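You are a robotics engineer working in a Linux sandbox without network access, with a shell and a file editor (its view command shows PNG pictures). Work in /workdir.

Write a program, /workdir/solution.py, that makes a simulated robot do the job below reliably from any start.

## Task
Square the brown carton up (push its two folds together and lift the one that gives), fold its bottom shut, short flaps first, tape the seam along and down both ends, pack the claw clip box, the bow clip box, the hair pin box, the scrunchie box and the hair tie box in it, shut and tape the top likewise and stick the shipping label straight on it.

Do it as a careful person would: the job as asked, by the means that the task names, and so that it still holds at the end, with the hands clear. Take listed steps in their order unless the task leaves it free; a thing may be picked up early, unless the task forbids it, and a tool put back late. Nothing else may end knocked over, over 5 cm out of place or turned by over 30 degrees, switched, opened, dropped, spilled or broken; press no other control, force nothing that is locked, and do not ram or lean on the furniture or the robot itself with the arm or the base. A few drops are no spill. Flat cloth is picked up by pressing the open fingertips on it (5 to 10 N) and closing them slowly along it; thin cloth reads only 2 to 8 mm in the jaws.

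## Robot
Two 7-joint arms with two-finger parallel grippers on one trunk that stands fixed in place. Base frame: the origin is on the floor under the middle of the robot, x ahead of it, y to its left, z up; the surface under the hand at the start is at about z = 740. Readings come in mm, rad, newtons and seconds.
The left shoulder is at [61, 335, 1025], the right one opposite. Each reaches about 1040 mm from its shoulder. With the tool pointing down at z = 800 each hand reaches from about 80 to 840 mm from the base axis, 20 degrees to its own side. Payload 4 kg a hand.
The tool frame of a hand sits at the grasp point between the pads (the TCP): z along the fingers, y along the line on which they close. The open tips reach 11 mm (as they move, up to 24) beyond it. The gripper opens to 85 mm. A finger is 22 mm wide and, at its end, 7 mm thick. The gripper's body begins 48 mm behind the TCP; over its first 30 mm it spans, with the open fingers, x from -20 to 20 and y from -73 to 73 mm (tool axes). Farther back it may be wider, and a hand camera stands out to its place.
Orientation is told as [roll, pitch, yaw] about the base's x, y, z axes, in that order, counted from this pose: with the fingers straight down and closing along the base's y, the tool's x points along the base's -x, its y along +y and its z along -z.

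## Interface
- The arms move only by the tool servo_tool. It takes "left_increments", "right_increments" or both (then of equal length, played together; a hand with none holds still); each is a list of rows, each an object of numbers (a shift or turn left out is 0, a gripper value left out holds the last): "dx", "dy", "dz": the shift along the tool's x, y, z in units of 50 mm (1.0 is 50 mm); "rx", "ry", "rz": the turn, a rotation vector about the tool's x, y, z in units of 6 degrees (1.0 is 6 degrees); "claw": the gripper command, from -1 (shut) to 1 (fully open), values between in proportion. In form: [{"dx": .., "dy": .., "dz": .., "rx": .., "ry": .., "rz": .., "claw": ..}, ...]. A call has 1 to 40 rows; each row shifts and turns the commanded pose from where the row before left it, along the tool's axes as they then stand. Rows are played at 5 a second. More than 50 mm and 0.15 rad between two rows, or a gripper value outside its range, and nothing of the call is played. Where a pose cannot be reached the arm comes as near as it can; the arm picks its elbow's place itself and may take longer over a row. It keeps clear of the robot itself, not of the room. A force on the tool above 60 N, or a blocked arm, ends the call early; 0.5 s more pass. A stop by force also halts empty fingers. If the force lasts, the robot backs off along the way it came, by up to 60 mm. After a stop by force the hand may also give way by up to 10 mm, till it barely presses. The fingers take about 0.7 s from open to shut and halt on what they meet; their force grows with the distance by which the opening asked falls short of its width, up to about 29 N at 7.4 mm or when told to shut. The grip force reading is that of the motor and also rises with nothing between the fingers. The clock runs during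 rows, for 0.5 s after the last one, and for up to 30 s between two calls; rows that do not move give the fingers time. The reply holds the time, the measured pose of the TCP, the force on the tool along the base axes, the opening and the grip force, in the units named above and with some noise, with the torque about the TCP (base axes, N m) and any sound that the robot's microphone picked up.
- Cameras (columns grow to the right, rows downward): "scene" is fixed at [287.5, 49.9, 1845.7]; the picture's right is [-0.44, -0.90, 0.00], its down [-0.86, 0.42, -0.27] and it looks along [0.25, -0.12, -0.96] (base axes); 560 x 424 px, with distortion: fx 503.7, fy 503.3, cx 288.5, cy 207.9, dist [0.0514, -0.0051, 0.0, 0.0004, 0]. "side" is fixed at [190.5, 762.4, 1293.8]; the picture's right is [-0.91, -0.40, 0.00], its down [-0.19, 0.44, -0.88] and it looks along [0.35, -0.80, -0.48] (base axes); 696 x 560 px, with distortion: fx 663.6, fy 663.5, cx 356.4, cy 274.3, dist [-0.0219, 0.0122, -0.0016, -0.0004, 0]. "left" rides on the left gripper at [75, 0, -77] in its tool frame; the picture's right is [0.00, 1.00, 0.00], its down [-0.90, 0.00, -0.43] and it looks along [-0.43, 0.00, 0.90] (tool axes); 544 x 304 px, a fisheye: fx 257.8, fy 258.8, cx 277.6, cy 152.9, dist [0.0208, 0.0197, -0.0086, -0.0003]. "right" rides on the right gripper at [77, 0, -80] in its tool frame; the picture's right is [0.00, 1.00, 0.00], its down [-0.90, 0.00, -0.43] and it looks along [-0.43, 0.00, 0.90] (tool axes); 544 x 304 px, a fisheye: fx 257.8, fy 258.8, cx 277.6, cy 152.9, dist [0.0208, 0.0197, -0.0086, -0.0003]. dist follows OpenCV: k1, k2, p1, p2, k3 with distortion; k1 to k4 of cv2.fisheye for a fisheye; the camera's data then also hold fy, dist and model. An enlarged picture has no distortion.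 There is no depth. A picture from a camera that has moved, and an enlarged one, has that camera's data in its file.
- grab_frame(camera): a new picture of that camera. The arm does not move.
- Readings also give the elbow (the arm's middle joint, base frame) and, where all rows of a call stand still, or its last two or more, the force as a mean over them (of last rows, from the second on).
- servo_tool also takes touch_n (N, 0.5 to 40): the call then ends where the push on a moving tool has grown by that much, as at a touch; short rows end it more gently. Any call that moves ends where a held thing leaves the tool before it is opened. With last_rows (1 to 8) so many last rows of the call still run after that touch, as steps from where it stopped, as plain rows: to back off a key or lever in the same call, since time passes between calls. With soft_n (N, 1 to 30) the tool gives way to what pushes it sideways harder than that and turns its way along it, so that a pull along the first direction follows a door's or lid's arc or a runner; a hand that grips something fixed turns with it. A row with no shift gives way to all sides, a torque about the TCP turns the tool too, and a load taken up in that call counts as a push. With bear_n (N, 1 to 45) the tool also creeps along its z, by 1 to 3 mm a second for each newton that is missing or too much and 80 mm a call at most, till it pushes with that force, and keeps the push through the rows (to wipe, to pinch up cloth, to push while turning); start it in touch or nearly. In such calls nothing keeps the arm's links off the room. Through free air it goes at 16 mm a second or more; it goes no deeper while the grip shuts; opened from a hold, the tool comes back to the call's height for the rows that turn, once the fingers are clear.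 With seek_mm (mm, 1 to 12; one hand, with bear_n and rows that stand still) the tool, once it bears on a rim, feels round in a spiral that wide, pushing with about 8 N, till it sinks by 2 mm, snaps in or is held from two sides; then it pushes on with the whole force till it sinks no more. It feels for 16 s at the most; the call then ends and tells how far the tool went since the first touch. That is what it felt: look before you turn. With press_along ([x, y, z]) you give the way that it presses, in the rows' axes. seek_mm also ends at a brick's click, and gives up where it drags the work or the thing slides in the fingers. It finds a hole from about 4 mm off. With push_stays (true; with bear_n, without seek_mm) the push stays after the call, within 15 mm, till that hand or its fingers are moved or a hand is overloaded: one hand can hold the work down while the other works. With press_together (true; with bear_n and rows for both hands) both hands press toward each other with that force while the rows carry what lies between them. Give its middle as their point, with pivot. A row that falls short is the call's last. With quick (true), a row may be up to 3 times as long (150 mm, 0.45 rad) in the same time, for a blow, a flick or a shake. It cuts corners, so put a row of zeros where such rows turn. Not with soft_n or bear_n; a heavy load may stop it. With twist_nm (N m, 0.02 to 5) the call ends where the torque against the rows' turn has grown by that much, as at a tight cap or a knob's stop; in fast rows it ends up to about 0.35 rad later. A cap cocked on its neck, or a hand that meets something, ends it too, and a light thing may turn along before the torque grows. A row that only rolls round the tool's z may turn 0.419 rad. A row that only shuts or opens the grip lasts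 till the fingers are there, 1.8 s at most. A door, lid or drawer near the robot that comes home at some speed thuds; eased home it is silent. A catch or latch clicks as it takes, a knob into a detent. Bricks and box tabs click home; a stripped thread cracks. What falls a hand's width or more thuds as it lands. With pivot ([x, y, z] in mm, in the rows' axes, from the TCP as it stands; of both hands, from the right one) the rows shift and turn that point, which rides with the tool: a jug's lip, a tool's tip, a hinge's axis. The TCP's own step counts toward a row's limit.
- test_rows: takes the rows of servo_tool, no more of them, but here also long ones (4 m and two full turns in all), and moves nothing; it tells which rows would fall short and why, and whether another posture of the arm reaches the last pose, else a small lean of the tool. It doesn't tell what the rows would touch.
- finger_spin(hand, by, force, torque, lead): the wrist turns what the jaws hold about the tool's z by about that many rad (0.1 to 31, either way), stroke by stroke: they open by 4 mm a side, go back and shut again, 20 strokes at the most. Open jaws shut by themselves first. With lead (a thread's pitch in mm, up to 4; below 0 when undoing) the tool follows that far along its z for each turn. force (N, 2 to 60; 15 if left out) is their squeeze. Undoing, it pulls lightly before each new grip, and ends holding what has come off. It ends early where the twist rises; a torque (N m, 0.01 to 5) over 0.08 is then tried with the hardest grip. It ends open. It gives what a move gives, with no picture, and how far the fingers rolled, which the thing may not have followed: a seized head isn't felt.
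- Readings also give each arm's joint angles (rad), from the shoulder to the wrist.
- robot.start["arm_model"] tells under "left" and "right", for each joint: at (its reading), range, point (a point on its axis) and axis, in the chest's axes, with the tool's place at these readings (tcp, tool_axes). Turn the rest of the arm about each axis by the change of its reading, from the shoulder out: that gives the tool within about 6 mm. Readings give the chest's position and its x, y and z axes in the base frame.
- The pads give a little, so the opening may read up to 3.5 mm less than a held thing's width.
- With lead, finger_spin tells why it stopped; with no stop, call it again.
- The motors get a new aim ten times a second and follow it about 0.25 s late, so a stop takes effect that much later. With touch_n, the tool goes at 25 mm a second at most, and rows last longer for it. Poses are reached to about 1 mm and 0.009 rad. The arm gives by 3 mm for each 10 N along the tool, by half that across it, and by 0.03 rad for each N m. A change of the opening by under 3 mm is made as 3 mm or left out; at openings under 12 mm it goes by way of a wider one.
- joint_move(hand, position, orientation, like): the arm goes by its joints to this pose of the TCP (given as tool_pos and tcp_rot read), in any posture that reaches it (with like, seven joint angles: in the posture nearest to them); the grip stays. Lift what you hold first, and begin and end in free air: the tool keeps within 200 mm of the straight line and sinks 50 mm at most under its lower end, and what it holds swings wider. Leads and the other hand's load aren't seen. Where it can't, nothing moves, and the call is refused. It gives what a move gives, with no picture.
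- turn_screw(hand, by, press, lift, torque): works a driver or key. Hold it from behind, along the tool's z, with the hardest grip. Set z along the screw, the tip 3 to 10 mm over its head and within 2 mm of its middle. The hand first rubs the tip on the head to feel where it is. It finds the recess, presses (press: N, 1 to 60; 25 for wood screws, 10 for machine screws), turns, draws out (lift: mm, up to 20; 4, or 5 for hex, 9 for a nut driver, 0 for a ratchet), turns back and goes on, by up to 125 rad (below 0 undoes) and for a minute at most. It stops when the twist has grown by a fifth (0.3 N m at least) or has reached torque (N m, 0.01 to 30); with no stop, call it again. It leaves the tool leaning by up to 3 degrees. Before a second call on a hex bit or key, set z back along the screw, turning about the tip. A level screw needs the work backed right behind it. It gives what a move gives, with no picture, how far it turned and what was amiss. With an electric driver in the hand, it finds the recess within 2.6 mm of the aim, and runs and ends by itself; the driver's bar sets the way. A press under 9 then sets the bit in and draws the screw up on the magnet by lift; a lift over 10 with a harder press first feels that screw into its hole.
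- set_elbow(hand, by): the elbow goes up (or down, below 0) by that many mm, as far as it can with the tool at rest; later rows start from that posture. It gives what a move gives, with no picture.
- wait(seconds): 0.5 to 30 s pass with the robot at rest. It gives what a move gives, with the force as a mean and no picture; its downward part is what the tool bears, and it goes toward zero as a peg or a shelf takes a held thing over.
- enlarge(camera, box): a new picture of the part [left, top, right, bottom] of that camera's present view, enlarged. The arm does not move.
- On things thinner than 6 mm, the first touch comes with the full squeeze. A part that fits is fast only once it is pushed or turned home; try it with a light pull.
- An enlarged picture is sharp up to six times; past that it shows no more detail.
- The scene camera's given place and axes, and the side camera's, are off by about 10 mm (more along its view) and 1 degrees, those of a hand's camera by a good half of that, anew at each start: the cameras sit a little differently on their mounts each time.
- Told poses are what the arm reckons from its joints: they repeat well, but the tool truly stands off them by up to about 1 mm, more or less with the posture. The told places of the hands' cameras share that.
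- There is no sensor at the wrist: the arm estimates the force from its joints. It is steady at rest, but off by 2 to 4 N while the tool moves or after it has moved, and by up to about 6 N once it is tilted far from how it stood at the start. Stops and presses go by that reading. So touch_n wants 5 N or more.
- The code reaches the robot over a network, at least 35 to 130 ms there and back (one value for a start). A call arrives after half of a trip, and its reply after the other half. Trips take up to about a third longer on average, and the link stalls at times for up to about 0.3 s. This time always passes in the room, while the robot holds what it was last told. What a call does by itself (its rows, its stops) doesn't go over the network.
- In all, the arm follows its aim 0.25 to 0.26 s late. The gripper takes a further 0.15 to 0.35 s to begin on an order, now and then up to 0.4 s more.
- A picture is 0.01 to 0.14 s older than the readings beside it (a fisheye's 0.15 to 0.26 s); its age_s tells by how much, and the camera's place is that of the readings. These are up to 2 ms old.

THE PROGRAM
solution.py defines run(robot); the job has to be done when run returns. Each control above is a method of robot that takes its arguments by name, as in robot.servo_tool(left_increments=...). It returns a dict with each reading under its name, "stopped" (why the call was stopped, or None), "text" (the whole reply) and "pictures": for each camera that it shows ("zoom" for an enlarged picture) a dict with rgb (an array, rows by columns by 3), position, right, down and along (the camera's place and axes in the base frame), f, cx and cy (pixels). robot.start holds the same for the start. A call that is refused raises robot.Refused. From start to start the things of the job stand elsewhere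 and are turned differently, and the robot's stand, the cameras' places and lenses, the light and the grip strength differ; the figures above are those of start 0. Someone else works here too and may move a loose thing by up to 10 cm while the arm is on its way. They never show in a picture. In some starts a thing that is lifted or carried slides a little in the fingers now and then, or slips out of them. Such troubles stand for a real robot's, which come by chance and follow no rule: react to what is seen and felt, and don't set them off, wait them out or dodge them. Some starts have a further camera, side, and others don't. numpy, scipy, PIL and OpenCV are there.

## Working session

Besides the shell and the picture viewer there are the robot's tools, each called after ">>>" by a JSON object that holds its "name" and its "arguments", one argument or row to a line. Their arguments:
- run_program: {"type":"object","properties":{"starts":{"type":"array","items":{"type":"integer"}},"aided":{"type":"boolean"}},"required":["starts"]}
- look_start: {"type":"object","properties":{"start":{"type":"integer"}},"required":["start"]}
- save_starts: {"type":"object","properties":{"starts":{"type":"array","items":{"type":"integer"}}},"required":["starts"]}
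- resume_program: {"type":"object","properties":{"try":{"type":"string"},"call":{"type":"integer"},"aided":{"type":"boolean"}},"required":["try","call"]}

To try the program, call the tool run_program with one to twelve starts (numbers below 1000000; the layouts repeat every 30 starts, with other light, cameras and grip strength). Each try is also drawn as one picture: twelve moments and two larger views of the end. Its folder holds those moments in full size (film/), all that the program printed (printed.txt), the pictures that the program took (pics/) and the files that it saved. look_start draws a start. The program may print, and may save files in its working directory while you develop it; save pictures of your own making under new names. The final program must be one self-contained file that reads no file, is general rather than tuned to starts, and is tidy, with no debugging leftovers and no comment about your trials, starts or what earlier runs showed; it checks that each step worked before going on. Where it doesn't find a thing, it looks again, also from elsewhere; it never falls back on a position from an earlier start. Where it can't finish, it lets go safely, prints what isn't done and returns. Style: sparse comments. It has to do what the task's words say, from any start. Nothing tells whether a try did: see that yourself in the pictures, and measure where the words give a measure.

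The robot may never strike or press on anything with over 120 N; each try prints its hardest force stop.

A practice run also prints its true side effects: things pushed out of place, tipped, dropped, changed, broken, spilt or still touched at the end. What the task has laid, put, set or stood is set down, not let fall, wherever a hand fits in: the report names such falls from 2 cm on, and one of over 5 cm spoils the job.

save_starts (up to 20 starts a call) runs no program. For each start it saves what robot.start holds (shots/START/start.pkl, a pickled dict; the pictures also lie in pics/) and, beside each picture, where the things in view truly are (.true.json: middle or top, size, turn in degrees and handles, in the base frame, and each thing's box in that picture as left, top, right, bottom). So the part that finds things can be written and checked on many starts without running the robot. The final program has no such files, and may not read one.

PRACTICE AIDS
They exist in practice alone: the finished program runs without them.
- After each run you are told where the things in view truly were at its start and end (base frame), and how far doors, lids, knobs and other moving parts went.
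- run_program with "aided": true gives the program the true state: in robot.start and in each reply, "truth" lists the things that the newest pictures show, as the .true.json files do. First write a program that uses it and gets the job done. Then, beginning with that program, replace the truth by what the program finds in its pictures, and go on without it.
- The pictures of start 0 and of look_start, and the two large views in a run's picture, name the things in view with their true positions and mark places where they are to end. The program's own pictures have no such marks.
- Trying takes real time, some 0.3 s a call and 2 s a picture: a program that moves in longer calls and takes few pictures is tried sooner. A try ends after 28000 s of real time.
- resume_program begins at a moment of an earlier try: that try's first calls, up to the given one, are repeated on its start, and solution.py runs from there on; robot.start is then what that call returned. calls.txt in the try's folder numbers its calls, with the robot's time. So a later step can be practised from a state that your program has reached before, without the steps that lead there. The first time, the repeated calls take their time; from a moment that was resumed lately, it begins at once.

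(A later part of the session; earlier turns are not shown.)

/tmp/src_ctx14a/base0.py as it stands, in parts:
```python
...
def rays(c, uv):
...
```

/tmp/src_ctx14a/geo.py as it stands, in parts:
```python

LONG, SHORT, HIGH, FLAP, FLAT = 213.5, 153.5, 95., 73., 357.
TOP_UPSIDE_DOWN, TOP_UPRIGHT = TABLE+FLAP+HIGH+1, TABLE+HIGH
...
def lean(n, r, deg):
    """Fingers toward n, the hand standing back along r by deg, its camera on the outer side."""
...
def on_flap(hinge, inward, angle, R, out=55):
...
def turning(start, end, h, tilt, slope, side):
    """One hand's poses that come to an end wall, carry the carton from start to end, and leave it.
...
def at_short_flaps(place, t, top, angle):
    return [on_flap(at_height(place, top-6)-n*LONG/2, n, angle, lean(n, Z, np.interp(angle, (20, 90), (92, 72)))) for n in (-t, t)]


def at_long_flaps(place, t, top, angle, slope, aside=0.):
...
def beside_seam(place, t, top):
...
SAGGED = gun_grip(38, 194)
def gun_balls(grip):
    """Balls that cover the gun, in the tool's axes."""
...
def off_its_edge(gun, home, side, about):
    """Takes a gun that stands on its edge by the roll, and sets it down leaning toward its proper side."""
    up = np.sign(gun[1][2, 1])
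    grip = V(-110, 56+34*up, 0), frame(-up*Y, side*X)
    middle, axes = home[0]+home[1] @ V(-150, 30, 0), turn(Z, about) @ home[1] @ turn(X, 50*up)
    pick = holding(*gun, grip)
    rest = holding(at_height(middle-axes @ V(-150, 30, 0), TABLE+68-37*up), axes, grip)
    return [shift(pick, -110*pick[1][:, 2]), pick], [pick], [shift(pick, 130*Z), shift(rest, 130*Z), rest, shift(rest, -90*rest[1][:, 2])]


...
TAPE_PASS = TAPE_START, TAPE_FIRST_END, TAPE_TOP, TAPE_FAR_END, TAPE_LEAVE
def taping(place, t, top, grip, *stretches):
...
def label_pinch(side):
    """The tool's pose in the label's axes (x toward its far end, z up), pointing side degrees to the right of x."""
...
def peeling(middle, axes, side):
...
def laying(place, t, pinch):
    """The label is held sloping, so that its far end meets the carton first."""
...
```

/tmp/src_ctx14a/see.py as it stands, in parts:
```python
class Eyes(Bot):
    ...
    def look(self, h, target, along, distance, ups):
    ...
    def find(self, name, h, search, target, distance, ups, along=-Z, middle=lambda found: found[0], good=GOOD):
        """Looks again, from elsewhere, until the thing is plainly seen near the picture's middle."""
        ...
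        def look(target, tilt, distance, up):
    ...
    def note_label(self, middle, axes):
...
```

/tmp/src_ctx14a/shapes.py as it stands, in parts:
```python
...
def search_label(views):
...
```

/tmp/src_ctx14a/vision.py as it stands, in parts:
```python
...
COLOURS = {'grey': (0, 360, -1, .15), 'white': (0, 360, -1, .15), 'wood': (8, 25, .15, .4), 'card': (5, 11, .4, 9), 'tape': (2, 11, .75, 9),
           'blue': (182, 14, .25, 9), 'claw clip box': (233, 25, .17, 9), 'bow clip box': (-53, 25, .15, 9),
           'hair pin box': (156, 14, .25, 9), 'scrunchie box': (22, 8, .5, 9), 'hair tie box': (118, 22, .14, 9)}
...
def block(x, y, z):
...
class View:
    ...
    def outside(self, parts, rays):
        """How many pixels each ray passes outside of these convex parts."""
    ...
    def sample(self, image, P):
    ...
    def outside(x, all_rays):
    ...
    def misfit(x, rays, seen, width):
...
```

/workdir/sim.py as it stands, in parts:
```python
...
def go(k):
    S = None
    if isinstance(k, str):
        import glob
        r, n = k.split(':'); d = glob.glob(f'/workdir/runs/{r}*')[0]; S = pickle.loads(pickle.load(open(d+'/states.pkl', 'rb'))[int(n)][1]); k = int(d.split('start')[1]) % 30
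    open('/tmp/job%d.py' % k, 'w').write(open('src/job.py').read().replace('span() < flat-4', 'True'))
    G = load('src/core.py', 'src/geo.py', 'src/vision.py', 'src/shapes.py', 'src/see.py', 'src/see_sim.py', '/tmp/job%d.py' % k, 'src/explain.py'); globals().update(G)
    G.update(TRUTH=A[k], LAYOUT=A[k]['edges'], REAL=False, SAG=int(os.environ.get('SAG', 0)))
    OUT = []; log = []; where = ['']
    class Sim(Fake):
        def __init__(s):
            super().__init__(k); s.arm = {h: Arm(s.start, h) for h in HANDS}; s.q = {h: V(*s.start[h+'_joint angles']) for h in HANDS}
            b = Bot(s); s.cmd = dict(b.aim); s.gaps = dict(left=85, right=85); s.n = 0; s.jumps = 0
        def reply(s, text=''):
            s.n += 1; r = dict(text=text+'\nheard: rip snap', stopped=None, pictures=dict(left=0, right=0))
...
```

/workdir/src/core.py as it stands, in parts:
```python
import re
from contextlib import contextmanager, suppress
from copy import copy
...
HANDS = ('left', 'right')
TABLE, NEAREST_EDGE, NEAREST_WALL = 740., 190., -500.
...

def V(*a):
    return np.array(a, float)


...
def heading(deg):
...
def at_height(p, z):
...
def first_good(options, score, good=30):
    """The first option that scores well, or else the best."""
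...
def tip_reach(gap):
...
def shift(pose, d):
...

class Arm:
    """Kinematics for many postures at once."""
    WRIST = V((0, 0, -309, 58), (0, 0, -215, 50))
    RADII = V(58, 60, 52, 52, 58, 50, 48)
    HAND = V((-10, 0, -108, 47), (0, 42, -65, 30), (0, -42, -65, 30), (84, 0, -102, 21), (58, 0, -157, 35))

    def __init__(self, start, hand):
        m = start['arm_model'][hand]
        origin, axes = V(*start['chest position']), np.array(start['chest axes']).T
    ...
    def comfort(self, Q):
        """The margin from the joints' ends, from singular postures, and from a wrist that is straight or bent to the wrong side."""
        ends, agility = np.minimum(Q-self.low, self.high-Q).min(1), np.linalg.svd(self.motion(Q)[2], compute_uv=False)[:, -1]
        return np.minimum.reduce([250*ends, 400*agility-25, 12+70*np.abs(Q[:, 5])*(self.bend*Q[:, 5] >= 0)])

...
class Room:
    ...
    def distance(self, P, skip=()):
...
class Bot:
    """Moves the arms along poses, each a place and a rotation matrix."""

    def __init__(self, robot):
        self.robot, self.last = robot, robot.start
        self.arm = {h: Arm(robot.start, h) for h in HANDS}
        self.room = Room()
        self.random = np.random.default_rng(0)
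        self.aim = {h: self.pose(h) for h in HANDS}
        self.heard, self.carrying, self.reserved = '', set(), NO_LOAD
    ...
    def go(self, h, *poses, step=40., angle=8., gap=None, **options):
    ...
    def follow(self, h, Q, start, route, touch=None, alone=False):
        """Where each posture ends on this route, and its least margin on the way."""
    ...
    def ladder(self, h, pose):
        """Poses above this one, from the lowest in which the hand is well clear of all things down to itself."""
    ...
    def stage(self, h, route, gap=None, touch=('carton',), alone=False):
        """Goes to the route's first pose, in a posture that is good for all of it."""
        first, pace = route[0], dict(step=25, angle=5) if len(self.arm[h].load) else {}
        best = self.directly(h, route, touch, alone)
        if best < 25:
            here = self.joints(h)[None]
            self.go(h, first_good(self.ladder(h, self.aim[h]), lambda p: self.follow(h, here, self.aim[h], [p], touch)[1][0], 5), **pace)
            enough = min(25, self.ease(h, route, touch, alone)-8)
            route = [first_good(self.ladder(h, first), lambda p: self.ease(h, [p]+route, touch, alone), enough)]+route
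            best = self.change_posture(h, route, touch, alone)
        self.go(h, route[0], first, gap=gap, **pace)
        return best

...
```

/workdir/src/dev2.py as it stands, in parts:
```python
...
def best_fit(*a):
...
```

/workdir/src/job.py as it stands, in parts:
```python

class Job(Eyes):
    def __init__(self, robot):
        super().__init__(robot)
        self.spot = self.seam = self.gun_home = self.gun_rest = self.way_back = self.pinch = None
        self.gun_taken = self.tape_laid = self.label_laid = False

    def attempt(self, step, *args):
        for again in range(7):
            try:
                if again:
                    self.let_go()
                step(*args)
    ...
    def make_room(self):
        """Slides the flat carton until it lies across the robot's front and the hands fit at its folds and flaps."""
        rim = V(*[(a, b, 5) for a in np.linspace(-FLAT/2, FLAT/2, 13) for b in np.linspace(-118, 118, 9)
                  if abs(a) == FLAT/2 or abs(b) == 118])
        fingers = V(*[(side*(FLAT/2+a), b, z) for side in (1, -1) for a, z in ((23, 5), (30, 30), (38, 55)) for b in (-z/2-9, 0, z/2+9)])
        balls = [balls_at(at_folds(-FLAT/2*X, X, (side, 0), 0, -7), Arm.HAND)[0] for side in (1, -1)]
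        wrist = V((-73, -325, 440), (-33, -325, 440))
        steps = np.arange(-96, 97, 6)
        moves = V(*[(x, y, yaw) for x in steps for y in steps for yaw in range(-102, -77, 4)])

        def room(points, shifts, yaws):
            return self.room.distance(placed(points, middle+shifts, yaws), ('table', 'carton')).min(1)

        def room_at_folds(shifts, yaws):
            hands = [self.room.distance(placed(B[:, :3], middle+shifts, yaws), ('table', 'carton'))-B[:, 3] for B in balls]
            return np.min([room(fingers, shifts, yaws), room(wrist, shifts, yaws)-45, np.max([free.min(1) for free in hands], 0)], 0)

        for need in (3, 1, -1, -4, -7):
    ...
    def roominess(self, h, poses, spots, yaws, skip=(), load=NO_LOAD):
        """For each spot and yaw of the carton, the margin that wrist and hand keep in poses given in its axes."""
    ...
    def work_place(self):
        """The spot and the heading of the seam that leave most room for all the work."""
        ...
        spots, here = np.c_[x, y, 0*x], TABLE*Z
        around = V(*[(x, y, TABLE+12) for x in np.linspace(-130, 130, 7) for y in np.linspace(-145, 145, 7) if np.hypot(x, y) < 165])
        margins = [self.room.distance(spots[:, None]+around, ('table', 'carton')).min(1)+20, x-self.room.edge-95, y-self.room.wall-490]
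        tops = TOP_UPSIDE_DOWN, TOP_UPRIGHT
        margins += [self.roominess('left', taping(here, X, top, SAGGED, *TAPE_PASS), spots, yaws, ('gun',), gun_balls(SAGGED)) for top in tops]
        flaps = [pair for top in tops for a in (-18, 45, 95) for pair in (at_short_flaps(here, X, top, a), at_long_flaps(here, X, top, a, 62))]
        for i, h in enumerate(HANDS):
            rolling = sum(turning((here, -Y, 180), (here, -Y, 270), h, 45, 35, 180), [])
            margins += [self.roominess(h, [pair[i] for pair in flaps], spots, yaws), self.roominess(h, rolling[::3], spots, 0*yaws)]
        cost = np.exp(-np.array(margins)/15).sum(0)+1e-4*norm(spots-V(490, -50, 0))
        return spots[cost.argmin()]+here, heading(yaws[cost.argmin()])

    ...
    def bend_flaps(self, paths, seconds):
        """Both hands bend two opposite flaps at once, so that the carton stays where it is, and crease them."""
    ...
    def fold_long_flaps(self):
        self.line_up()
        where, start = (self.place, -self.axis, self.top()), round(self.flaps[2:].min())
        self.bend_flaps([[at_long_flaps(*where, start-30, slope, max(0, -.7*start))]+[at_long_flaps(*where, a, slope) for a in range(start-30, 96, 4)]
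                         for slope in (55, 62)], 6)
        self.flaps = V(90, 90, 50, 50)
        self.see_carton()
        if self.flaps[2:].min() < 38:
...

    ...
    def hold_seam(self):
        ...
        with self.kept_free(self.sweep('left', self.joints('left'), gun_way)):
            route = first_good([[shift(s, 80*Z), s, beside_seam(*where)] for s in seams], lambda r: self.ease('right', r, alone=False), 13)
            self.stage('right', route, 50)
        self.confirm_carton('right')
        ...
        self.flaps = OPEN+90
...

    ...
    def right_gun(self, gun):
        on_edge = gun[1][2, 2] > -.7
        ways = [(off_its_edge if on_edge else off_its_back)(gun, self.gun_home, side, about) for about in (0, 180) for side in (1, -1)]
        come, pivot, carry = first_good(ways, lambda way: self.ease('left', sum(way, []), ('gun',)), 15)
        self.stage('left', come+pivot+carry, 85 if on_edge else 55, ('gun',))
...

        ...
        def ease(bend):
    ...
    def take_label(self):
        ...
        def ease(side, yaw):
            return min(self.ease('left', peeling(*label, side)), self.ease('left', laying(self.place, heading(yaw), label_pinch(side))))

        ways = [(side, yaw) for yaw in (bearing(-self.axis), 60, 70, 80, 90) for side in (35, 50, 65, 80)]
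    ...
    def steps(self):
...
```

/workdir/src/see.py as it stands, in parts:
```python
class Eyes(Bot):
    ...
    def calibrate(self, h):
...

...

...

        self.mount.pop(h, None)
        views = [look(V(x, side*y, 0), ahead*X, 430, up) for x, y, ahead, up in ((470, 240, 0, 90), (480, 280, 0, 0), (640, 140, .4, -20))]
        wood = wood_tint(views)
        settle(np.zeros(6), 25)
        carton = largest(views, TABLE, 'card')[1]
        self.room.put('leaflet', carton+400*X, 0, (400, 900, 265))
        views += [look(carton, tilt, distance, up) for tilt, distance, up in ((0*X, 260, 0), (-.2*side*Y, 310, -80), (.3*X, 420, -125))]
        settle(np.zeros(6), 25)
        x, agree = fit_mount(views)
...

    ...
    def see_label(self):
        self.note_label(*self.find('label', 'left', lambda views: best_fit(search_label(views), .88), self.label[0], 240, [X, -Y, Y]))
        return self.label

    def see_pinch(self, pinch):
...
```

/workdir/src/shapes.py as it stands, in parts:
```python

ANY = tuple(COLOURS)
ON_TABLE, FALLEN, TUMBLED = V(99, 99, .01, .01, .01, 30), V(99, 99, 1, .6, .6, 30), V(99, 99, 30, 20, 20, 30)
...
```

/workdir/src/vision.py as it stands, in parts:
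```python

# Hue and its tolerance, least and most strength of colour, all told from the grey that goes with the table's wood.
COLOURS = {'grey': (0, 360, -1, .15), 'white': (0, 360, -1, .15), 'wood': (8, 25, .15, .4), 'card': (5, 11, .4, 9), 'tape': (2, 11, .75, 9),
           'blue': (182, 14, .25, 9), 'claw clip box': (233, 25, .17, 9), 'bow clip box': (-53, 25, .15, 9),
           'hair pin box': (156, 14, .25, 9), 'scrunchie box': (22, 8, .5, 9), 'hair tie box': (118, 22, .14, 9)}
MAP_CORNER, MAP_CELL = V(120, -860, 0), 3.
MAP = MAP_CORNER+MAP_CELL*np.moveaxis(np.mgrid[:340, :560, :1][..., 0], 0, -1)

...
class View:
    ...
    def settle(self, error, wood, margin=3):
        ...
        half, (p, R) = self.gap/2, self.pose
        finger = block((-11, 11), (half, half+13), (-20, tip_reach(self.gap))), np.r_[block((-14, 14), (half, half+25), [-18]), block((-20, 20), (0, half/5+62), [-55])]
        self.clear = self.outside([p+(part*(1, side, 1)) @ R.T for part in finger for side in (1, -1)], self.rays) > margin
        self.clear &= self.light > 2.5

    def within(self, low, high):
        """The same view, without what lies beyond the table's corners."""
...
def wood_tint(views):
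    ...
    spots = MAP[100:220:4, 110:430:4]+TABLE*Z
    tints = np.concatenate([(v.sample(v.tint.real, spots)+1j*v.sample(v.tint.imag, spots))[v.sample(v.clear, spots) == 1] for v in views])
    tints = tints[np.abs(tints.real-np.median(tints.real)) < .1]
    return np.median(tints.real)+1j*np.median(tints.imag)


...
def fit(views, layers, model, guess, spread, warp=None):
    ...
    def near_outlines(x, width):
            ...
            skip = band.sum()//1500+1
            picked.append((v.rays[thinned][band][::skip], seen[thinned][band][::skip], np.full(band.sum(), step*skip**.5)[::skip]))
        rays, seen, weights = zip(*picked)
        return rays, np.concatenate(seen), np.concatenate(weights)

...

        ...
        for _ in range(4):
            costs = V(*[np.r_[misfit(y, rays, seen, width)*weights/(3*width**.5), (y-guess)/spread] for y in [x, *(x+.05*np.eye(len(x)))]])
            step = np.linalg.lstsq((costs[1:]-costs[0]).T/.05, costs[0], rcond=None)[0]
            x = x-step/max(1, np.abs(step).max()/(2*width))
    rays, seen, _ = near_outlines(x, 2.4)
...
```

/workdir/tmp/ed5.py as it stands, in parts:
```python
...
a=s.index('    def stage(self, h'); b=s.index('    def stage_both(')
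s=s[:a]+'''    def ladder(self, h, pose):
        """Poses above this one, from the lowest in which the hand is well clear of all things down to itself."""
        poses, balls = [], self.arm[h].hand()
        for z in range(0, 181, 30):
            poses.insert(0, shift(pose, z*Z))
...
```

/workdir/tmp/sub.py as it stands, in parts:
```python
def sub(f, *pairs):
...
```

```bash
cd /workdir && cp -r src /tmp/src_ctx15a && cat tmp/sub.py && cat > tmp/e.py <<'EOF'
from sub import sub
sub('core.py', 'import re\nfrom contextlib', '''"""Squares up a flat carton, shuts and tapes its bottom, packs five boxes, shuts and tapes its top, and labels it.

Only the hand cameras are used. Lengths are in mm and angles in degrees; a pose is a place and a rotation matrix.
"""
import re
from contextlib''',
'''        """The margin from the joints' ends, from singular postures, and from a wrist that is straight or bent to the wrong side."""
''', '''        """The margin from the joints' ends, from singular postures, and from a straight or wrongly bent wrist."""
''',
'''            self.go(h, first_good(self.ladder(h, self.aim[h]), lambda p: self.follow(h, here, self.aim[h], [p], touch)[1][0], 5), **pace)
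''', '''            risen = first_good(self.ladder(h, self.aim[h]), lambda p: self.follow(h, here, self.aim[h], [p], touch)[1][0], 5)
            self.go(h, risen, **pace)
''',
'''def V(*a):''', '''# Vectors and poses

def V(*a):''',
'''class Arm:''', '''# Moving the arms

class Arm:''',
'''"""Moves the arms along poses, each a place and a rotation matrix."""''', '''"""Moves the arms along poses, clear of the room and of each other."""''')
sub('geo.py', '''LONG, SHORT, HIGH, FLAP, FLAT =''', '''# The things' sizes, and the hands' ways for each piece of work

LONG, SHORT, HIGH, FLAP, FLAT =''',
'''    return [on_flap(at_height(place, top-6)-n*LONG/2, n, angle, lean(n, Z, np.interp(angle, (20, 90), (92, 72)))) for n in (-t, t)]
''', '''    slope = np.interp(angle, (20, 90), (92, 72))
    return [on_flap(at_height(place, top-6)-n*LONG/2, n, angle, lean(n, Z, slope)) for n in (-t, t)]
''',
'''    return [shift(pick, -110*pick[1][:, 2]), pick], [pick], [shift(pick, 130*Z), shift(rest, 130*Z), rest, shift(rest, -90*rest[1][:, 2])]
''', '''    return ([shift(pick, -110*pick[1][:, 2]), pick], [pick],
            [shift(pick, 130*Z), shift(rest, 130*Z), rest, shift(rest, -90*rest[1][:, 2])])
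''')
sub('vision.py', '''# Hue and its tolerance,''', '''# Pictures

# Hue and its tolerance,''',
''''card': (5, 11, .4, 9), 'tape': (2, 11, .75, 9),
           'blue': (182, 14, .25, 9), 'claw clip box': (233, 25, .17, 9), 'bow clip box': (-53, 25, .15, 9),
           'hair pin box': (156, 14, .25, 9), 'scrunchie box': (22, 8, .5, 9), 'hair tie box': (118, 22, .14, 9)}
''', ''''card': (5, 11, .4, 9),
           'tape': (2, 11, .75, 9), 'blue': (182, 14, .25, 9), 'claw clip box': (233, 25, .17, 9),
           'bow clip box': (-53, 25, .15, 9), 'hair pin box': (156, 14, .25, 9), 'scrunchie box': (22, 8, .5, 9),
           'hair tie box': (118, 22, .14, 9)}
''',
'''        finger = block((-11, 11), (half, half+13), (-20, tip_reach(self.gap))), np.r_[block((-14, 14), (half, half+25), [-18]), block((-20, 20), (0, half/5+62), [-55])]
        self.clear = self.outside([p+(part*(1, side, 1)) @ R.T for part in finger for side in (1, -1)], self.rays) > margin
''', '''        finger = block((-11, 11), (half, half+13), (-20, tip_reach(self.gap)))
        knuckle = np.r_[block((-14, 14), (half, half+25), [-18]), block((-20, 20), (0, half/5+62), [-55])]
        gripper = [p+(part*(1, side, 1)) @ R.T for part in (finger, knuckle) for side in (1, -1)]
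        self.clear = self.outside(gripper, self.rays) > margin
''',
'''    tints = np.concatenate([(v.sample(v.tint.real, spots)+1j*v.sample(v.tint.imag, spots))[v.sample(v.clear, spots) == 1] for v in views])
''', '''    tints = np.concatenate([(v.sample(v.tint.real, spots)+1j*v.sample(v.tint.imag, spots))[v.sample(v.clear, spots) == 1]
                            for v in views])
''',
'''            picked.append((v.rays[thinned][band][::skip], seen[thinned][band][::skip], np.full(band.sum(), step*skip**.5)[::skip]))
''', '''            picked.append([a[::skip] for a in (v.rays[thinned][band], seen[thinned][band], np.full(band.sum(), step*skip**.5))])
''',
'''            costs = V(*[np.r_[misfit(y, rays, seen, width)*weights/(3*width**.5), (y-guess)/spread] for y in [x, *(x+.05*np.eye(len(x)))]])
''', '''            costs = V(*[np.r_[misfit(y, rays, seen, width)*weights/(3*width**.5), (y-guess)/spread]
                        for y in [x, *(x+.05*np.eye(len(x)))]])
''')
sub('shapes.py', '''ANY = tuple(COLOURS)''', '''# The things' shapes, and finding them

ANY = tuple(COLOURS)''')
sub('see.py', '''        views = [look(V(x, side*y, 0), ahead*X, 430, up) for x, y, ahead, up in ((470, 240, 0, 90), (480, 280, 0, 0), (640, 140, .4, -20))]
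''', '''        views = [look(V(x, side*y, 0), ahead*X, 430, up)
                 for x, y, ahead, up in ((470, 240, 0, 90), (480, 280, 0, 0), (640, 140, .4, -20))]
''',
'''        views += [look(carton, tilt, distance, up) for tilt, distance, up in ((0*X, 260, 0), (-.2*side*Y, 310, -80), (.3*X, 420, -125))]
''', '''        views += [look(carton, *how) for how in ((0*X, 260, 0), (-.2*side*Y, 310, -80), (.3*X, 420, -125))]
''',
'''        self.note_label(*self.find('label', 'left', lambda views: best_fit(search_label(views), .88), self.label[0], 240, [X, -Y, Y]))
''', '''        self.note_label(*self.find('label', 'left', lambda views: best_fit(search_label(views), .88),
                                   self.label[0], 240, [X, -Y, Y]))
''')
sub('job.py', '''class Job(Eyes):
''', '''class Job(Eyes):
    """The steps. Each looks first, so that it can be taken up again after a mishap."""

''',
'''        fingers = V(*[(side*(FLAT/2+a), b, z) for side in (1, -1) for a, z in ((23, 5), (30, 30), (38, 55)) for b in (-z/2-9, 0, z/2+9)])
''', '''        fingers = V(*[(side*(FLAT/2+a), b, z) for side in (1, -1) for a, z in ((23, 5), (30, 30), (38, 55))
                      for b in (-z/2-9, 0, z/2+9)])
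''',
'''            return np.min([room(fingers, shifts, yaws), room(wrist, shifts, yaws)-45, np.max([free.min(1) for free in hands], 0)], 0)
''', '''            better_hand = np.max([free.min(1) for free in hands], 0)
            return np.min([room(fingers, shifts, yaws), room(wrist, shifts, yaws)-45, better_hand], 0)
''',
'''        around = V(*[(x, y, TABLE+12) for x in np.linspace(-130, 130, 7) for y in np.linspace(-145, 145, 7) if np.hypot(x, y) < 165])
        margins = [self.room.distance(spots[:, None]+around, ('table', 'carton')).min(1)+20, x-self.room.edge-95, y-self.room.wall-490]
        tops = TOP_UPSIDE_DOWN, TOP_UPRIGHT
        margins += [self.roominess('left', taping(here, X, top, SAGGED, *TAPE_PASS), spots, yaws, ('gun',), gun_balls(SAGGED)) for top in tops]
        flaps = [pair for top in tops for a in (-18, 45, 95) for pair in (at_short_flaps(here, X, top, a), at_long_flaps(here, X, top, a, 62))]
        for i, h in enumerate(HANDS):
            rolling = sum(turning((here, -Y, 180), (here, -Y, 270), h, 45, 35, 180), [])
            margins += [self.roominess(h, [pair[i] for pair in flaps], spots, yaws), self.roominess(h, rolling[::3], spots, 0*yaws)]
''', '''        around = V(*[(a, b, TABLE+12) for a in np.linspace(-130, 130, 7) for b in np.linspace(-145, 145, 7)
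                     if np.hypot(a, b) < 165])
        margins = [self.room.distance(spots[:, None]+around, ('table', 'carton')).min(1)+20,
                   x-self.room.edge-95, y-self.room.wall-490]
        tops = TOP_UPSIDE_DOWN, TOP_UPRIGHT
        margins += [self.roominess('left', taping(here, X, top, SAGGED, *TAPE_PASS), spots, yaws, ('gun',), gun_balls(SAGGED))
                    for top in tops]
        flaps = [pair for top in tops for a in (-18, 45, 95)
                 for pair in (at_short_flaps(here, X, top, a), at_long_flaps(here, X, top, a, 62))]
        for i, h in enumerate(HANDS):
            rolling = sum(turning((here, -Y, 180), (here, -Y, 270), h, 45, 35, 180), [])
            margins += [self.roominess(h, [pair[i] for pair in flaps], spots, yaws),
                        self.roominess(h, rolling[::3], spots, 0*yaws)]
''',
'''        self.bend_flaps([[at_long_flaps(*where, start-30, slope, max(0, -.7*start))]+[at_long_flaps(*where, a, slope) for a in range(start-30, 96, 4)]
                         for slope in (55, 62)], 6)
''', '''        self.bend_flaps([[at_long_flaps(*where, start-30, slope, max(0, -.7*start)),
                          *[at_long_flaps(*where, a, slope) for a in range(start-30, 96, 4)]] for slope in (55, 62)], 6)
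''',
'''            route = first_good([[shift(s, 80*Z), s, beside_seam(*where)] for s in seams], lambda r: self.ease('right', r, alone=False), 13)
''', '''            routes = [[shift(seam, 80*Z), seam, beside_seam(*where)] for seam in seams]
            route = first_good(routes, lambda r: self.ease('right', r, alone=False), 13)
''',
'''        ways = [(off_its_edge if on_edge else off_its_back)(gun, self.gun_home, side, about) for about in (0, 180) for side in (1, -1)]
''', '''        righting = off_its_edge if on_edge else off_its_back
        ways = [righting(gun, self.gun_home, side, about) for about in (0, 180) for side in (1, -1)]
''',
'''            return min(self.ease('left', peeling(*label, side)), self.ease('left', laying(self.place, heading(yaw), label_pinch(side))))
''', '''            routes = peeling(*label, side), laying(self.place, heading(yaw), label_pinch(side))
            return min(self.ease('left', route) for route in routes)
''')
EOF
PYTHONPATH=tmp python3 tmp/e.py; awk 'length>130 {print FILENAME":"FNR": "$0}' src/{core,geo,vision,shapes,see,job}.py; python3 build.py real && cat src/dev.py src/dev2.py | head -220
```

```text
def sub(f, *pairs):
    if isinstance(pairs[0], str): pairs = list(zip(pairs[::2], pairs[1::2]))
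    s=open(f).read()
    for a,b in pairs:
        assert a in s, (f, a)
        s=s.replace(a,b)
    open(f,'w').write(s)
src/core.py:175:         """The margin from the joints' ends, from singular postures, and from a wrist that is straight or bent to the wrong side."""
src/core.py:430:             self.go(h, first_good(self.ladder(h, self.aim[h]), lambda p: self.follow(h, here, self.aim[h], [p], touch)[1][0], 5), **pace)
src/geo.py:104:     return [on_flap(at_height(place, top-6)-n*LONG/2, n, angle, lean(n, Z, np.interp(angle, (20, 90), (92, 72)))) for n in (-t, t)]
src/geo.py:156:     return [shift(pick, -110*pick[1][:, 2]), pick], [pick], [shift(pick, 130*Z), shift(rest, 130*Z), rest, shift(rest, -90*rest[1][:, 2])]
src/vision.py:4: COLOURS = {'grey': (0, 360, -1, .15), 'white': (0, 360, -1, .15), 'wood': (8, 25, .15, .4), 'card': (5, 11, .4, 9), 'tape': (2, 11, .75, 9),
src/vision.py:58:         finger = block((-11, 11), (half, half+13), (-20, tip_reach(self.gap))), np.r_[block((-14, 14), (half, half+25), [-18]), block((-20, 20), (0, half/5+62), [-55])]
src/vision.py:101:     tints = np.concatenate([(v.sample(v.tint.real, spots)+1j*v.sample(v.tint.imag, spots))[v.sample(v.clear, spots) == 1] for v in views])
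src/vision.py:153:             picked.append((v.rays[thinned][band][::skip], seen[thinned][band][::skip], np.full(band.sum(), step*skip**.5)[::skip]))
src/vision.py:164:             costs = V(*[np.r_[misfit(y, rays, seen, width)*weights/(3*width**.5), (y-guess)/spread] for y in [x, *(x+.05*np.eye(len(x)))]])
src/see.py:66:         views = [look(V(x, side*y, 0), ahead*X, 430, up) for x, y, ahead, up in ((470, 240, 0, 90), (480, 280, 0, 0), (640, 140, .4, -20))]
src/see.py:71:         views += [look(carton, tilt, distance, up) for tilt, distance, up in ((0*X, 260, 0), (-.2*side*Y, 310, -80), (.3*X, 420, -125))]
src/see.py:205:         self.note_label(*self.find('label', 'left', lambda views: best_fit(search_label(views), .88), self.label[0], 240, [X, -Y, Y]))
src/job.py:54:         fingers = V(*[(side*(FLAT/2+a), b, z) for side in (1, -1) for a, z in ((23, 5), (30, 30), (38, 55)) for b in (-z/2-9, 0, z/2+9)])
src/job.py:65:             return np.min([room(fingers, shifts, yaws), room(wrist, shifts, yaws)-45, np.max([free.min(1) for free in hands], 0)], 0)
src/job.py:195:         around = V(*[(x, y, TABLE+12) for x in np.linspace(-130, 130, 7) for y in np.linspace(-145, 145, 7) if np.hypot(x, y) < 165])
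src/job.py:196:         margins = [self.room.distance(spots[:, None]+around, ('table', 'carton')).min(1)+20, x-self.room.edge-95, y-self.room.wall-490]
src/job.py:198:         margins += [self.roominess('left', taping(here, X, top, SAGGED, *TAPE_PASS), spots, yaws, ('gun',), gun_balls(SAGGED)) for top in tops]
src/job.py:199:         flaps = [pair for top in tops for a in (-18, 45, 95) for pair in (at_short_flaps(here, X, top, a), at_long_flaps(here, X, top, a, 62))]
src/job.py:202:             margins += [self.roominess(h, [pair[i] for pair in flaps], spots, yaws), self.roominess(h, rolling[::3], spots, 0*yaws)]
src/job.py:282:         self.bend_flaps([[at_long_flaps(*where, start-30, slope, max(0, -.7*start))]+[at_long_flaps(*where, a, slope) for a in range(start-30, 96, 4)]
src/job.py:303:             route = first_good([[shift(s, 80*Z), s, beside_seam(*where)] for s in seams], lambda r: self.ease('right', r, alone=False), 13)
src/job.py:322:         ways = [(off_its_edge if on_edge else off_its_back)(gun, self.gun_home, side, about) for about in (0, 180) for side in (1, -1)]
src/job.py:550:             return min(self.ease('left', peeling(*label, side)), self.ease('left', laying(self.place, heading(yaw), label_pinch(side))))

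import pickle, time
np.set_printoptions(precision=1, suppress=True, linewidth=200)
TRUTH = {}; SEEN = []; TROUBLES = []; LASTPIC = [0]
import builtins
def print(*a, **k):
    with open('log.txt', 'a') as f: builtins.print(*a, **k, file=f)
    if re.match(r'\w+: ', str(a[0])): TROUBLES.append(a[0])
    if str(a[0]).startswith(('Not done', 'RESULT', 'The ')): builtins.print(*a, **k)
_call = Bot.call
def _dev_call(self, name, **a):
    aim, Q = self.aim['right'], self.joints('right')[None]
    try: r = _call(self, name, **a)
    except Failed as e: print('    REFUSED', name, a.get('hand'), str(e)[:230], np.round(a.get('position', 0)), np.round(a.get('like', 0), 2), 'from', np.round(self.pose(a.get('hand', 'left'))[0]), self.joints(a.get('hand', 'left'))); raise
    if name == 'joint_move' and np.abs(self.joints(a['hand'])-a['like']).max() > .25: print('    OTHER POSTURE', a['hand'], self.joints(a['hand']), np.round(a['like'], 2))
    for l in r['text'].split('\n'):
        if 'leant' in l or 'thud' in l: print('    NOTE', l[:150], 't=%.0f' % r.get('t', 0))
    if name == 'joint_move': print('    jm', a['hand'][0], np.round(a['position']), np.round(a['like'], 1))
    if name == 'servo_tool' and 'right_increments' in a and not r['stopped']:
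        p, R = aim; P = Q; moved = 0
        for row in a['right_increments']:
            p, R = p+R @ V(row['dx'], row['dy'], row['dz'])*50, R @ Rotation.from_rotvec(V(row['rx'], row['ry'], row['rz'])*6*DEG).as_matrix()
            N = self.arm['right'].solve(P, (p, R), 2)[0]; moved += norm(N-P)[0]; P = N
        open('elbow.txt', 'a').write('%.0f %.2f %.0f %.0f %.0f\n' % (r['t'], moved, self.arm['right'].balls(P)[0][0, 1, 1], r['right_elbow'][1], self.room.wall))
    if name == 'grab_frame': LASTPIC[0] = r['pictures'][a['camera']]
    for t in r.get('truth', []): TRUTH[t['name']] = t
    SEEN[:] = [t['name'] for t in r.get('truth', [])]
    if name == "set_elbow": print("    set_elbow")
    if r.get('stopped') and ('left the tool' not in r['stopped'] or 'thud' in r['text']): print('    STOP', r['stopped'][:80], 't=%.0f' % r['t'], r['left_wrist_force'], r['right_wrist_force'])
    return r
Bot.call = _dev_call
_stage = Bot.stage
def _dev_stage(self, h, poses, *a, **k):
    m = _stage(self, h, poses, *a, **k)
    if m < 10: print("    stage", h, "margin %.0f" % m)
    return m
Bot.stage = _dev_stage
_go = Bot.go
def _dev_go(self, h, *a, **k):
    r = _go(self, h, *a, **k)
    if sys._getframe(1).f_code.co_name == 'run_tape' and k.get('step', 9) < 5 and h == 'left':
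        F = frame(Z, -self.axis); print('      go', I(self.lag(h) @ F), I(self.force(h) @ F), I(self.force('right') @ F), self.heard.count('rip'), 'snap' in self.heard)
    return r
Bot.go = _dev_go
def save(name, p):
    cv2.imwrite(name+'.png', p['rgb'][:, :, ::-1]); pickle.dump(p, open(name+'.pkl', 'wb'))
def snap(b, cam, name):
    p = b.call('grab_frame', camera=cam)['pictures'][cam]; save(name, p); return p
def zoom_at(b, cam, P, rad, name):
    c = b.call('grab_frame', camera=cam)['pictures'][cam]; uv = project(c, P); r = rad/norm(P-c['position'])*c['f']; H, W = c['rgb'].shape[:2]
    box = [max(0, uv[0]-r), max(0, uv[1]-r*H/W), min(W, uv[0]+r), min(H, uv[1]+r*H/W)]
    try: save(name, b.call('enlarge', camera=cam, box=[int(v) for v in box])['pictures']['zoom'])
    except b.robot.Refused: save(name, c)
def state(b, tag='', look=True):
    if look: b.call('grab_frame', camera='scene')
    s = tag+' t=%.0f' % b.last['t']
    for h in HANDS: s += ' %s%s' % (h[0], str(np.round(b.force(h)).astype(int).tolist()).replace(' ', ''))
    s += ' '+' '.join(''.join(w[0] for w in n.split()[2:])+'=%.0f' % t['now'] for n, t in sorted(TRUTH.items()) if 'now' in t and n in SEEN and abs(t['now']) > .9)
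    if 'brown carton' in SEEN:
        c = TRUTH['brown carton']; s += ' | c%s y%.0f t%.0f' % (str([int(v) for v in c['centre']]).replace(' ', ''), c['yaw'], c['tilt'])
    print(s)

import sys, traceback
from copy import deepcopy
Arm.bend = 0
DATA = []; STATES = {}; RESUME = None; LAST = 99; FIRST = 0; SHOT = [0]
_view = Job.view
SKIP = ('robot', 'last', 'arm', 'room', 'random', 'views', 'steps', 'attempt')
def _dev_view(self, h):
    v = _view(self, h); names = [f.name for f in traceback.extract_stack()]
    tag = [n for n in names if n.startswith(('see_', 'survey', 'confirm', 'seam_is'))] or [names[-2]]
    DATA.append(dict(tag=tag[-1], hand=h, pic=LASTPIC[0], pose=self.pose(h), gap=self.gap(h), t=self.last['t'], truth=deepcopy(TRUTH), seen=list(SEEN),
                     me={k: deepcopy(v) for k, v in self.__dict__.items() if k not in SKIP}))
    return v
Job.view = _dev_view
_best = best_fit
def best_fit(*a):
    r = _best(*a); AGREE.append(r[1]); return r
AGREE = []
def I(v): return str([int(round(x)) for x in np.ravel(v)]).replace(' ', '')
def _errors(self, name, a, r):
    T = TRUTH; n = 'brown carton '
    if name == 'see_carton':
        s = 'roll %d %s yaw %.0f shear %.0f flaps %s' % (self.roll, I(self.place[:2]), bearing(self.axis), self.shear, I(self.flaps))
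        if n+'back wall' in SEEN and n[:-1] in SEEN:
            side = 'bottom' if self.roll < 180 else 'top'; c = T[n[:-1]]
            s += ' err %s %.1f true %.0f %s' % (I((self.place-(V(*c['centre'])+T[n+'back wall']['centre'])/2)[:2]), wrap(bearing(self.axis)-c['yaw'], 180), T.get(n+'left wall', {'now': 0})['now'], I([T.get(n+k+' '+side+' flap', {'now': 0})['now'] for k in ('left', 'right', 'front', 'back')]))
        return s
    if name == 'see_gun':
        h = r[0]+r[1] @ V(-235, 30, 0); g = T.get('blue tape gun')
        return '%s up %s' % (I(h), I(r[1][2]*10))+(' err %s %.1f tilt %d' % (I(h-g['handles'][0]), wrap(bearing(r[1][:, 0])-g['yaw']), g['tilt']) if g else '')
    if name == 'see_grip':
        p, R = self.pose('left'); p0, R0 = self.in_hand; s0 = np.arcsin(R0[0, 2])/DEG; s = '%.1f %s gap %.1f' % (s0, p0, self.gap('left')); g = T.get('blue tape gun')
        if g:
            A = R @ R0.T; h, m = (V(*g['handles'][0])-p) @ A, (V(*g['centre'])-p) @ A
            sag = np.arctan2(h[2]-m[2], m[0]-h[0])/DEG; m = m @ turn(Y, sag); s += ' true %.1f %.1f %.1f' % (s0+sag, m[0]+142, -m[2])
        return s
    if name == 'see_box':
        b = T.get(a[0]); return '%s up %s' % (I(r[0]), I(r[1][2]*10))+(' err %s %.0f tilt %d' % (I(r[0]-b['centre']), wrap(bearing(r[1][:, 0])-b['yaw'], 90), b['tilt']) if b else '')
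    if name == 'see_label':
        b = T.get('shipping label'); return I(r[0])+(' err %s %.1f' % (I(r[0]-b['centre']), wrap(bearing(r[1][:, 0])-b['yaw']-90)) if b else '')
    if name == 'see_pinch':
        b = TRUTH.get('shipping label'); m, A = held(self.pose('left'), r); return 'moved %s %.1f' % (I(r[0]-a[0][0]), rotvec(r[1] @ a[0][1].T)[2]/DEG)+(' err %s %.1f tilt %d' % (I((m-b['centre']) @ frame(Z, A[:, 0])), wrap(bearing(A[:, 0])-b['yaw']-90), b['tilt']) if b else '')
    if name == 'survey': return 'edge %.0f wall %.0f mounts %s' % (self.room.edge, self.room.wall, [m[0] for m in self.mount.values()])
    if name == 'confirm': return '%s %s %.2f' % (a[0], I(a[2][0][0]-a[1]), a[2][1])
    return str(r)
def _log(name):
    f = getattr(Job, name)
    def g(self, *a, **k):
        n = len(DATA); del AGREE[:]
        if name == 'confirm': print('    confirm', _errors(self, name, a, 0)); return f(self, *a)
        r = f(self, *a, **k); print('    %s @%d%s' % (name, n, '+%d' % (len(DATA)-n) if len(DATA)-n > 1 else ''), _errors(self, name, a, r), I(np.array(AGREE)*100)); return r
    g.__name__ = name; setattr(Job, name, g)
for _n in 'see_carton see_gun see_grip see_box see_label see_pinch survey confirm seam_is_taped'.split(): _log(_n)
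def shot(b, name):
    SHOT[0] += 1
    try: zoom_at(b, 'side' if 'side' in CAMS else 'scene', at_height(b.place, 830), 260, 'z%02d_%s' % (SHOT[0], name))
    except Exception as e: print('no shot', e)
def _watch(name):
    f = getattr(Job, name)
    def g(self, *a, **k):
        try: return f(self, *a, **k)
        except Failed: raise
        except Exception: print(traceback.format_exc()); raise
        finally:
            if WATCH: shot(self, name)
            state(self, name, bool(WATCH))
    g.__name__ = name; setattr(Job, name, g)
WATCH = 0
for _n in 'survey square_up push_folds set_creases turn_carton spread_long_flaps fold_short_flaps fold_long_flaps hold_seam take_gun run_tape put_gun_back pack take_label stick_label'.split(): _watch(_n)
def run(robot):
    global CAMS
    if RESUME:
        d = pickle.loads(RESUME); b = Job.__new__(Job); b.carrying = set(); b.reserved = NO_LOAD; b.__dict__.update(d['job']); b.robot = robot; TRUTH.update(d['truth']); CAMS = d['cams']
        b.arm = {h: Arm.__new__(Arm) for h in HANDS}; b.room = Room(); b.room.__dict__.update(d['room'])
        for h in HANDS: b.arm[h].__dict__.update(d['arm'][h])
        b.wait(.5)
        for h in HANDS:
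            if norm(b.lag(h)) > 3 and norm(b.force(h)) < 5: print('RESYNC', h, b.lag(h)); b.aim[h] = b.pose(h)
    else:
        b = Job(robot); CAMS = list(robot.start['pictures'])
        for t in robot.start.get('truth', []): TRUTH[t['name']] = t
    steps = b.steps(); count = [FIRST]; attempt = b.attempt
    def dev_attempt(step, *a, **k):
        if count[0] < len(steps):
            STATES[count[0]] = (b.last['t'], pickle.dumps(dict(job={k: v for k, v in b.__dict__.items() if k not in ('robot', 'arm', 'room', 'steps', 'attempt', 'views')}, truth=TRUTH, cams=CAMS, room=b.room.__dict__, arm={h: b.arm[h].__dict__ for h in HANDS})))
            print('#%d' % count[0], steps[count[0]][0], 't=%.0f' % b.last['t']); count[0] += 1
        return attempt(step, *a, **k)
    b.attempt = dev_attempt; b.steps = lambda: steps[FIRST:LAST]
    t0 = time.time()
    try: b.work(); print('RESULT %.0f s real, %d troubles: %s' % (time.time()-t0, len(TROUBLES), '; '.join(t[:70] for t in TROUBLES[:4])))
    finally:
        pickle.dump(DATA, open('data.pkl', 'wb')); pickle.dump(STATES, open('states.pkl', 'wb'))Traceback (most recent call last):
  File "/workdir/tmp/e.py", line 2, in <module>
    sub('core.py', 'import re\nfrom contextlib', '''"""Squares up a flat carton, shuts and tapes its bottom, packs five boxes, shuts and tapes its top, and labels it.
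    ~~~^^^^^^^^^^^^^^^^^^^^^^^^^^^^^^^^^^^^^^^^^^^^^^^^^^^^^^^^^^^^^^^^^^^^^^^^^^^^^^^^^^^^^^^^^^^^^^^^^^^^^^^^^^^^^^^^^^^^^^^^^^^^^^^^^^^^^^^^^^^^^^^^^^^^^^^^^^^^^^^
    
    
    ...<16 lines>...
    class Arm:''',
    ^^^^^^^^^^^^^^
    '''"""Moves the arms along poses, each a place and a rotation matrix."""''', '''"""Moves the arms along poses, clear of the room and of each other."""''')
    ^^^^^^^^^^^^^^^^^^^^^^^^^^^^^^^^^^^^^^^^^^^^^^^^^^^^^^^^^^^^^^^^^^^^^^^^^^^^^^^^^^^^^^^^^^^^^^^^^^^^^^^^^^^^^^^^^^^^^^^^^^^^^^^^^^^^^^^^^^^^^^^^^^^^^^^^^^
  File "/workdir/tmp/sub.py", line 3, in sub
    s=open(f).read()
      ~~~~^^^
FileNotFoundError: [Errno 2] No such file or directory: 'core.py'
```

```bash
cd /workdir/src && PYTHONPATH=../tmp python3 ../tmp/e.py; cd /workdir; awk 'length>130 {print FILENAME":"FNR": "$0}' src/{core,geo,vision,shapes,see,job}.py; python3 build.py real && head -30 solution.py && (timeout 500 python3 sim.py 2 2>&1 | tail -5)
```

```text
"""Squares up a flat carton, shuts and tapes its bottom, packs five boxes, shuts and tapes its top, and labels it.

Only the hand cameras are used. Lengths are in mm and angles in degrees; a pose is a place and a rotation matrix.
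"""
import re
from contextlib import contextmanager, suppress
from copy import copy

import cv2
import numpy as np
from scipy.spatial.distance import cdist
from scipy.spatial.transform import Rotation

DEG = np.pi/180
X, Y, Z = np.eye(3)
DOWN = np.diag([-1., 1., -1.])
HANDS = ('left', 'right')
TABLE, NEAREST_EDGE, NEAREST_WALL = 740., 190., -500.
NO_LOAD = np.zeros((0, 4))


class Failed(Exception):
    pass


class NoWay(Failed):
    pass


# Vectors and poses
 2 ok calls 561 jumps 110 spot [470. -90.] 60 FLIP:run_tape270:-0.1:0.5 FLIP:run_tape270:0.3:-0.5
```

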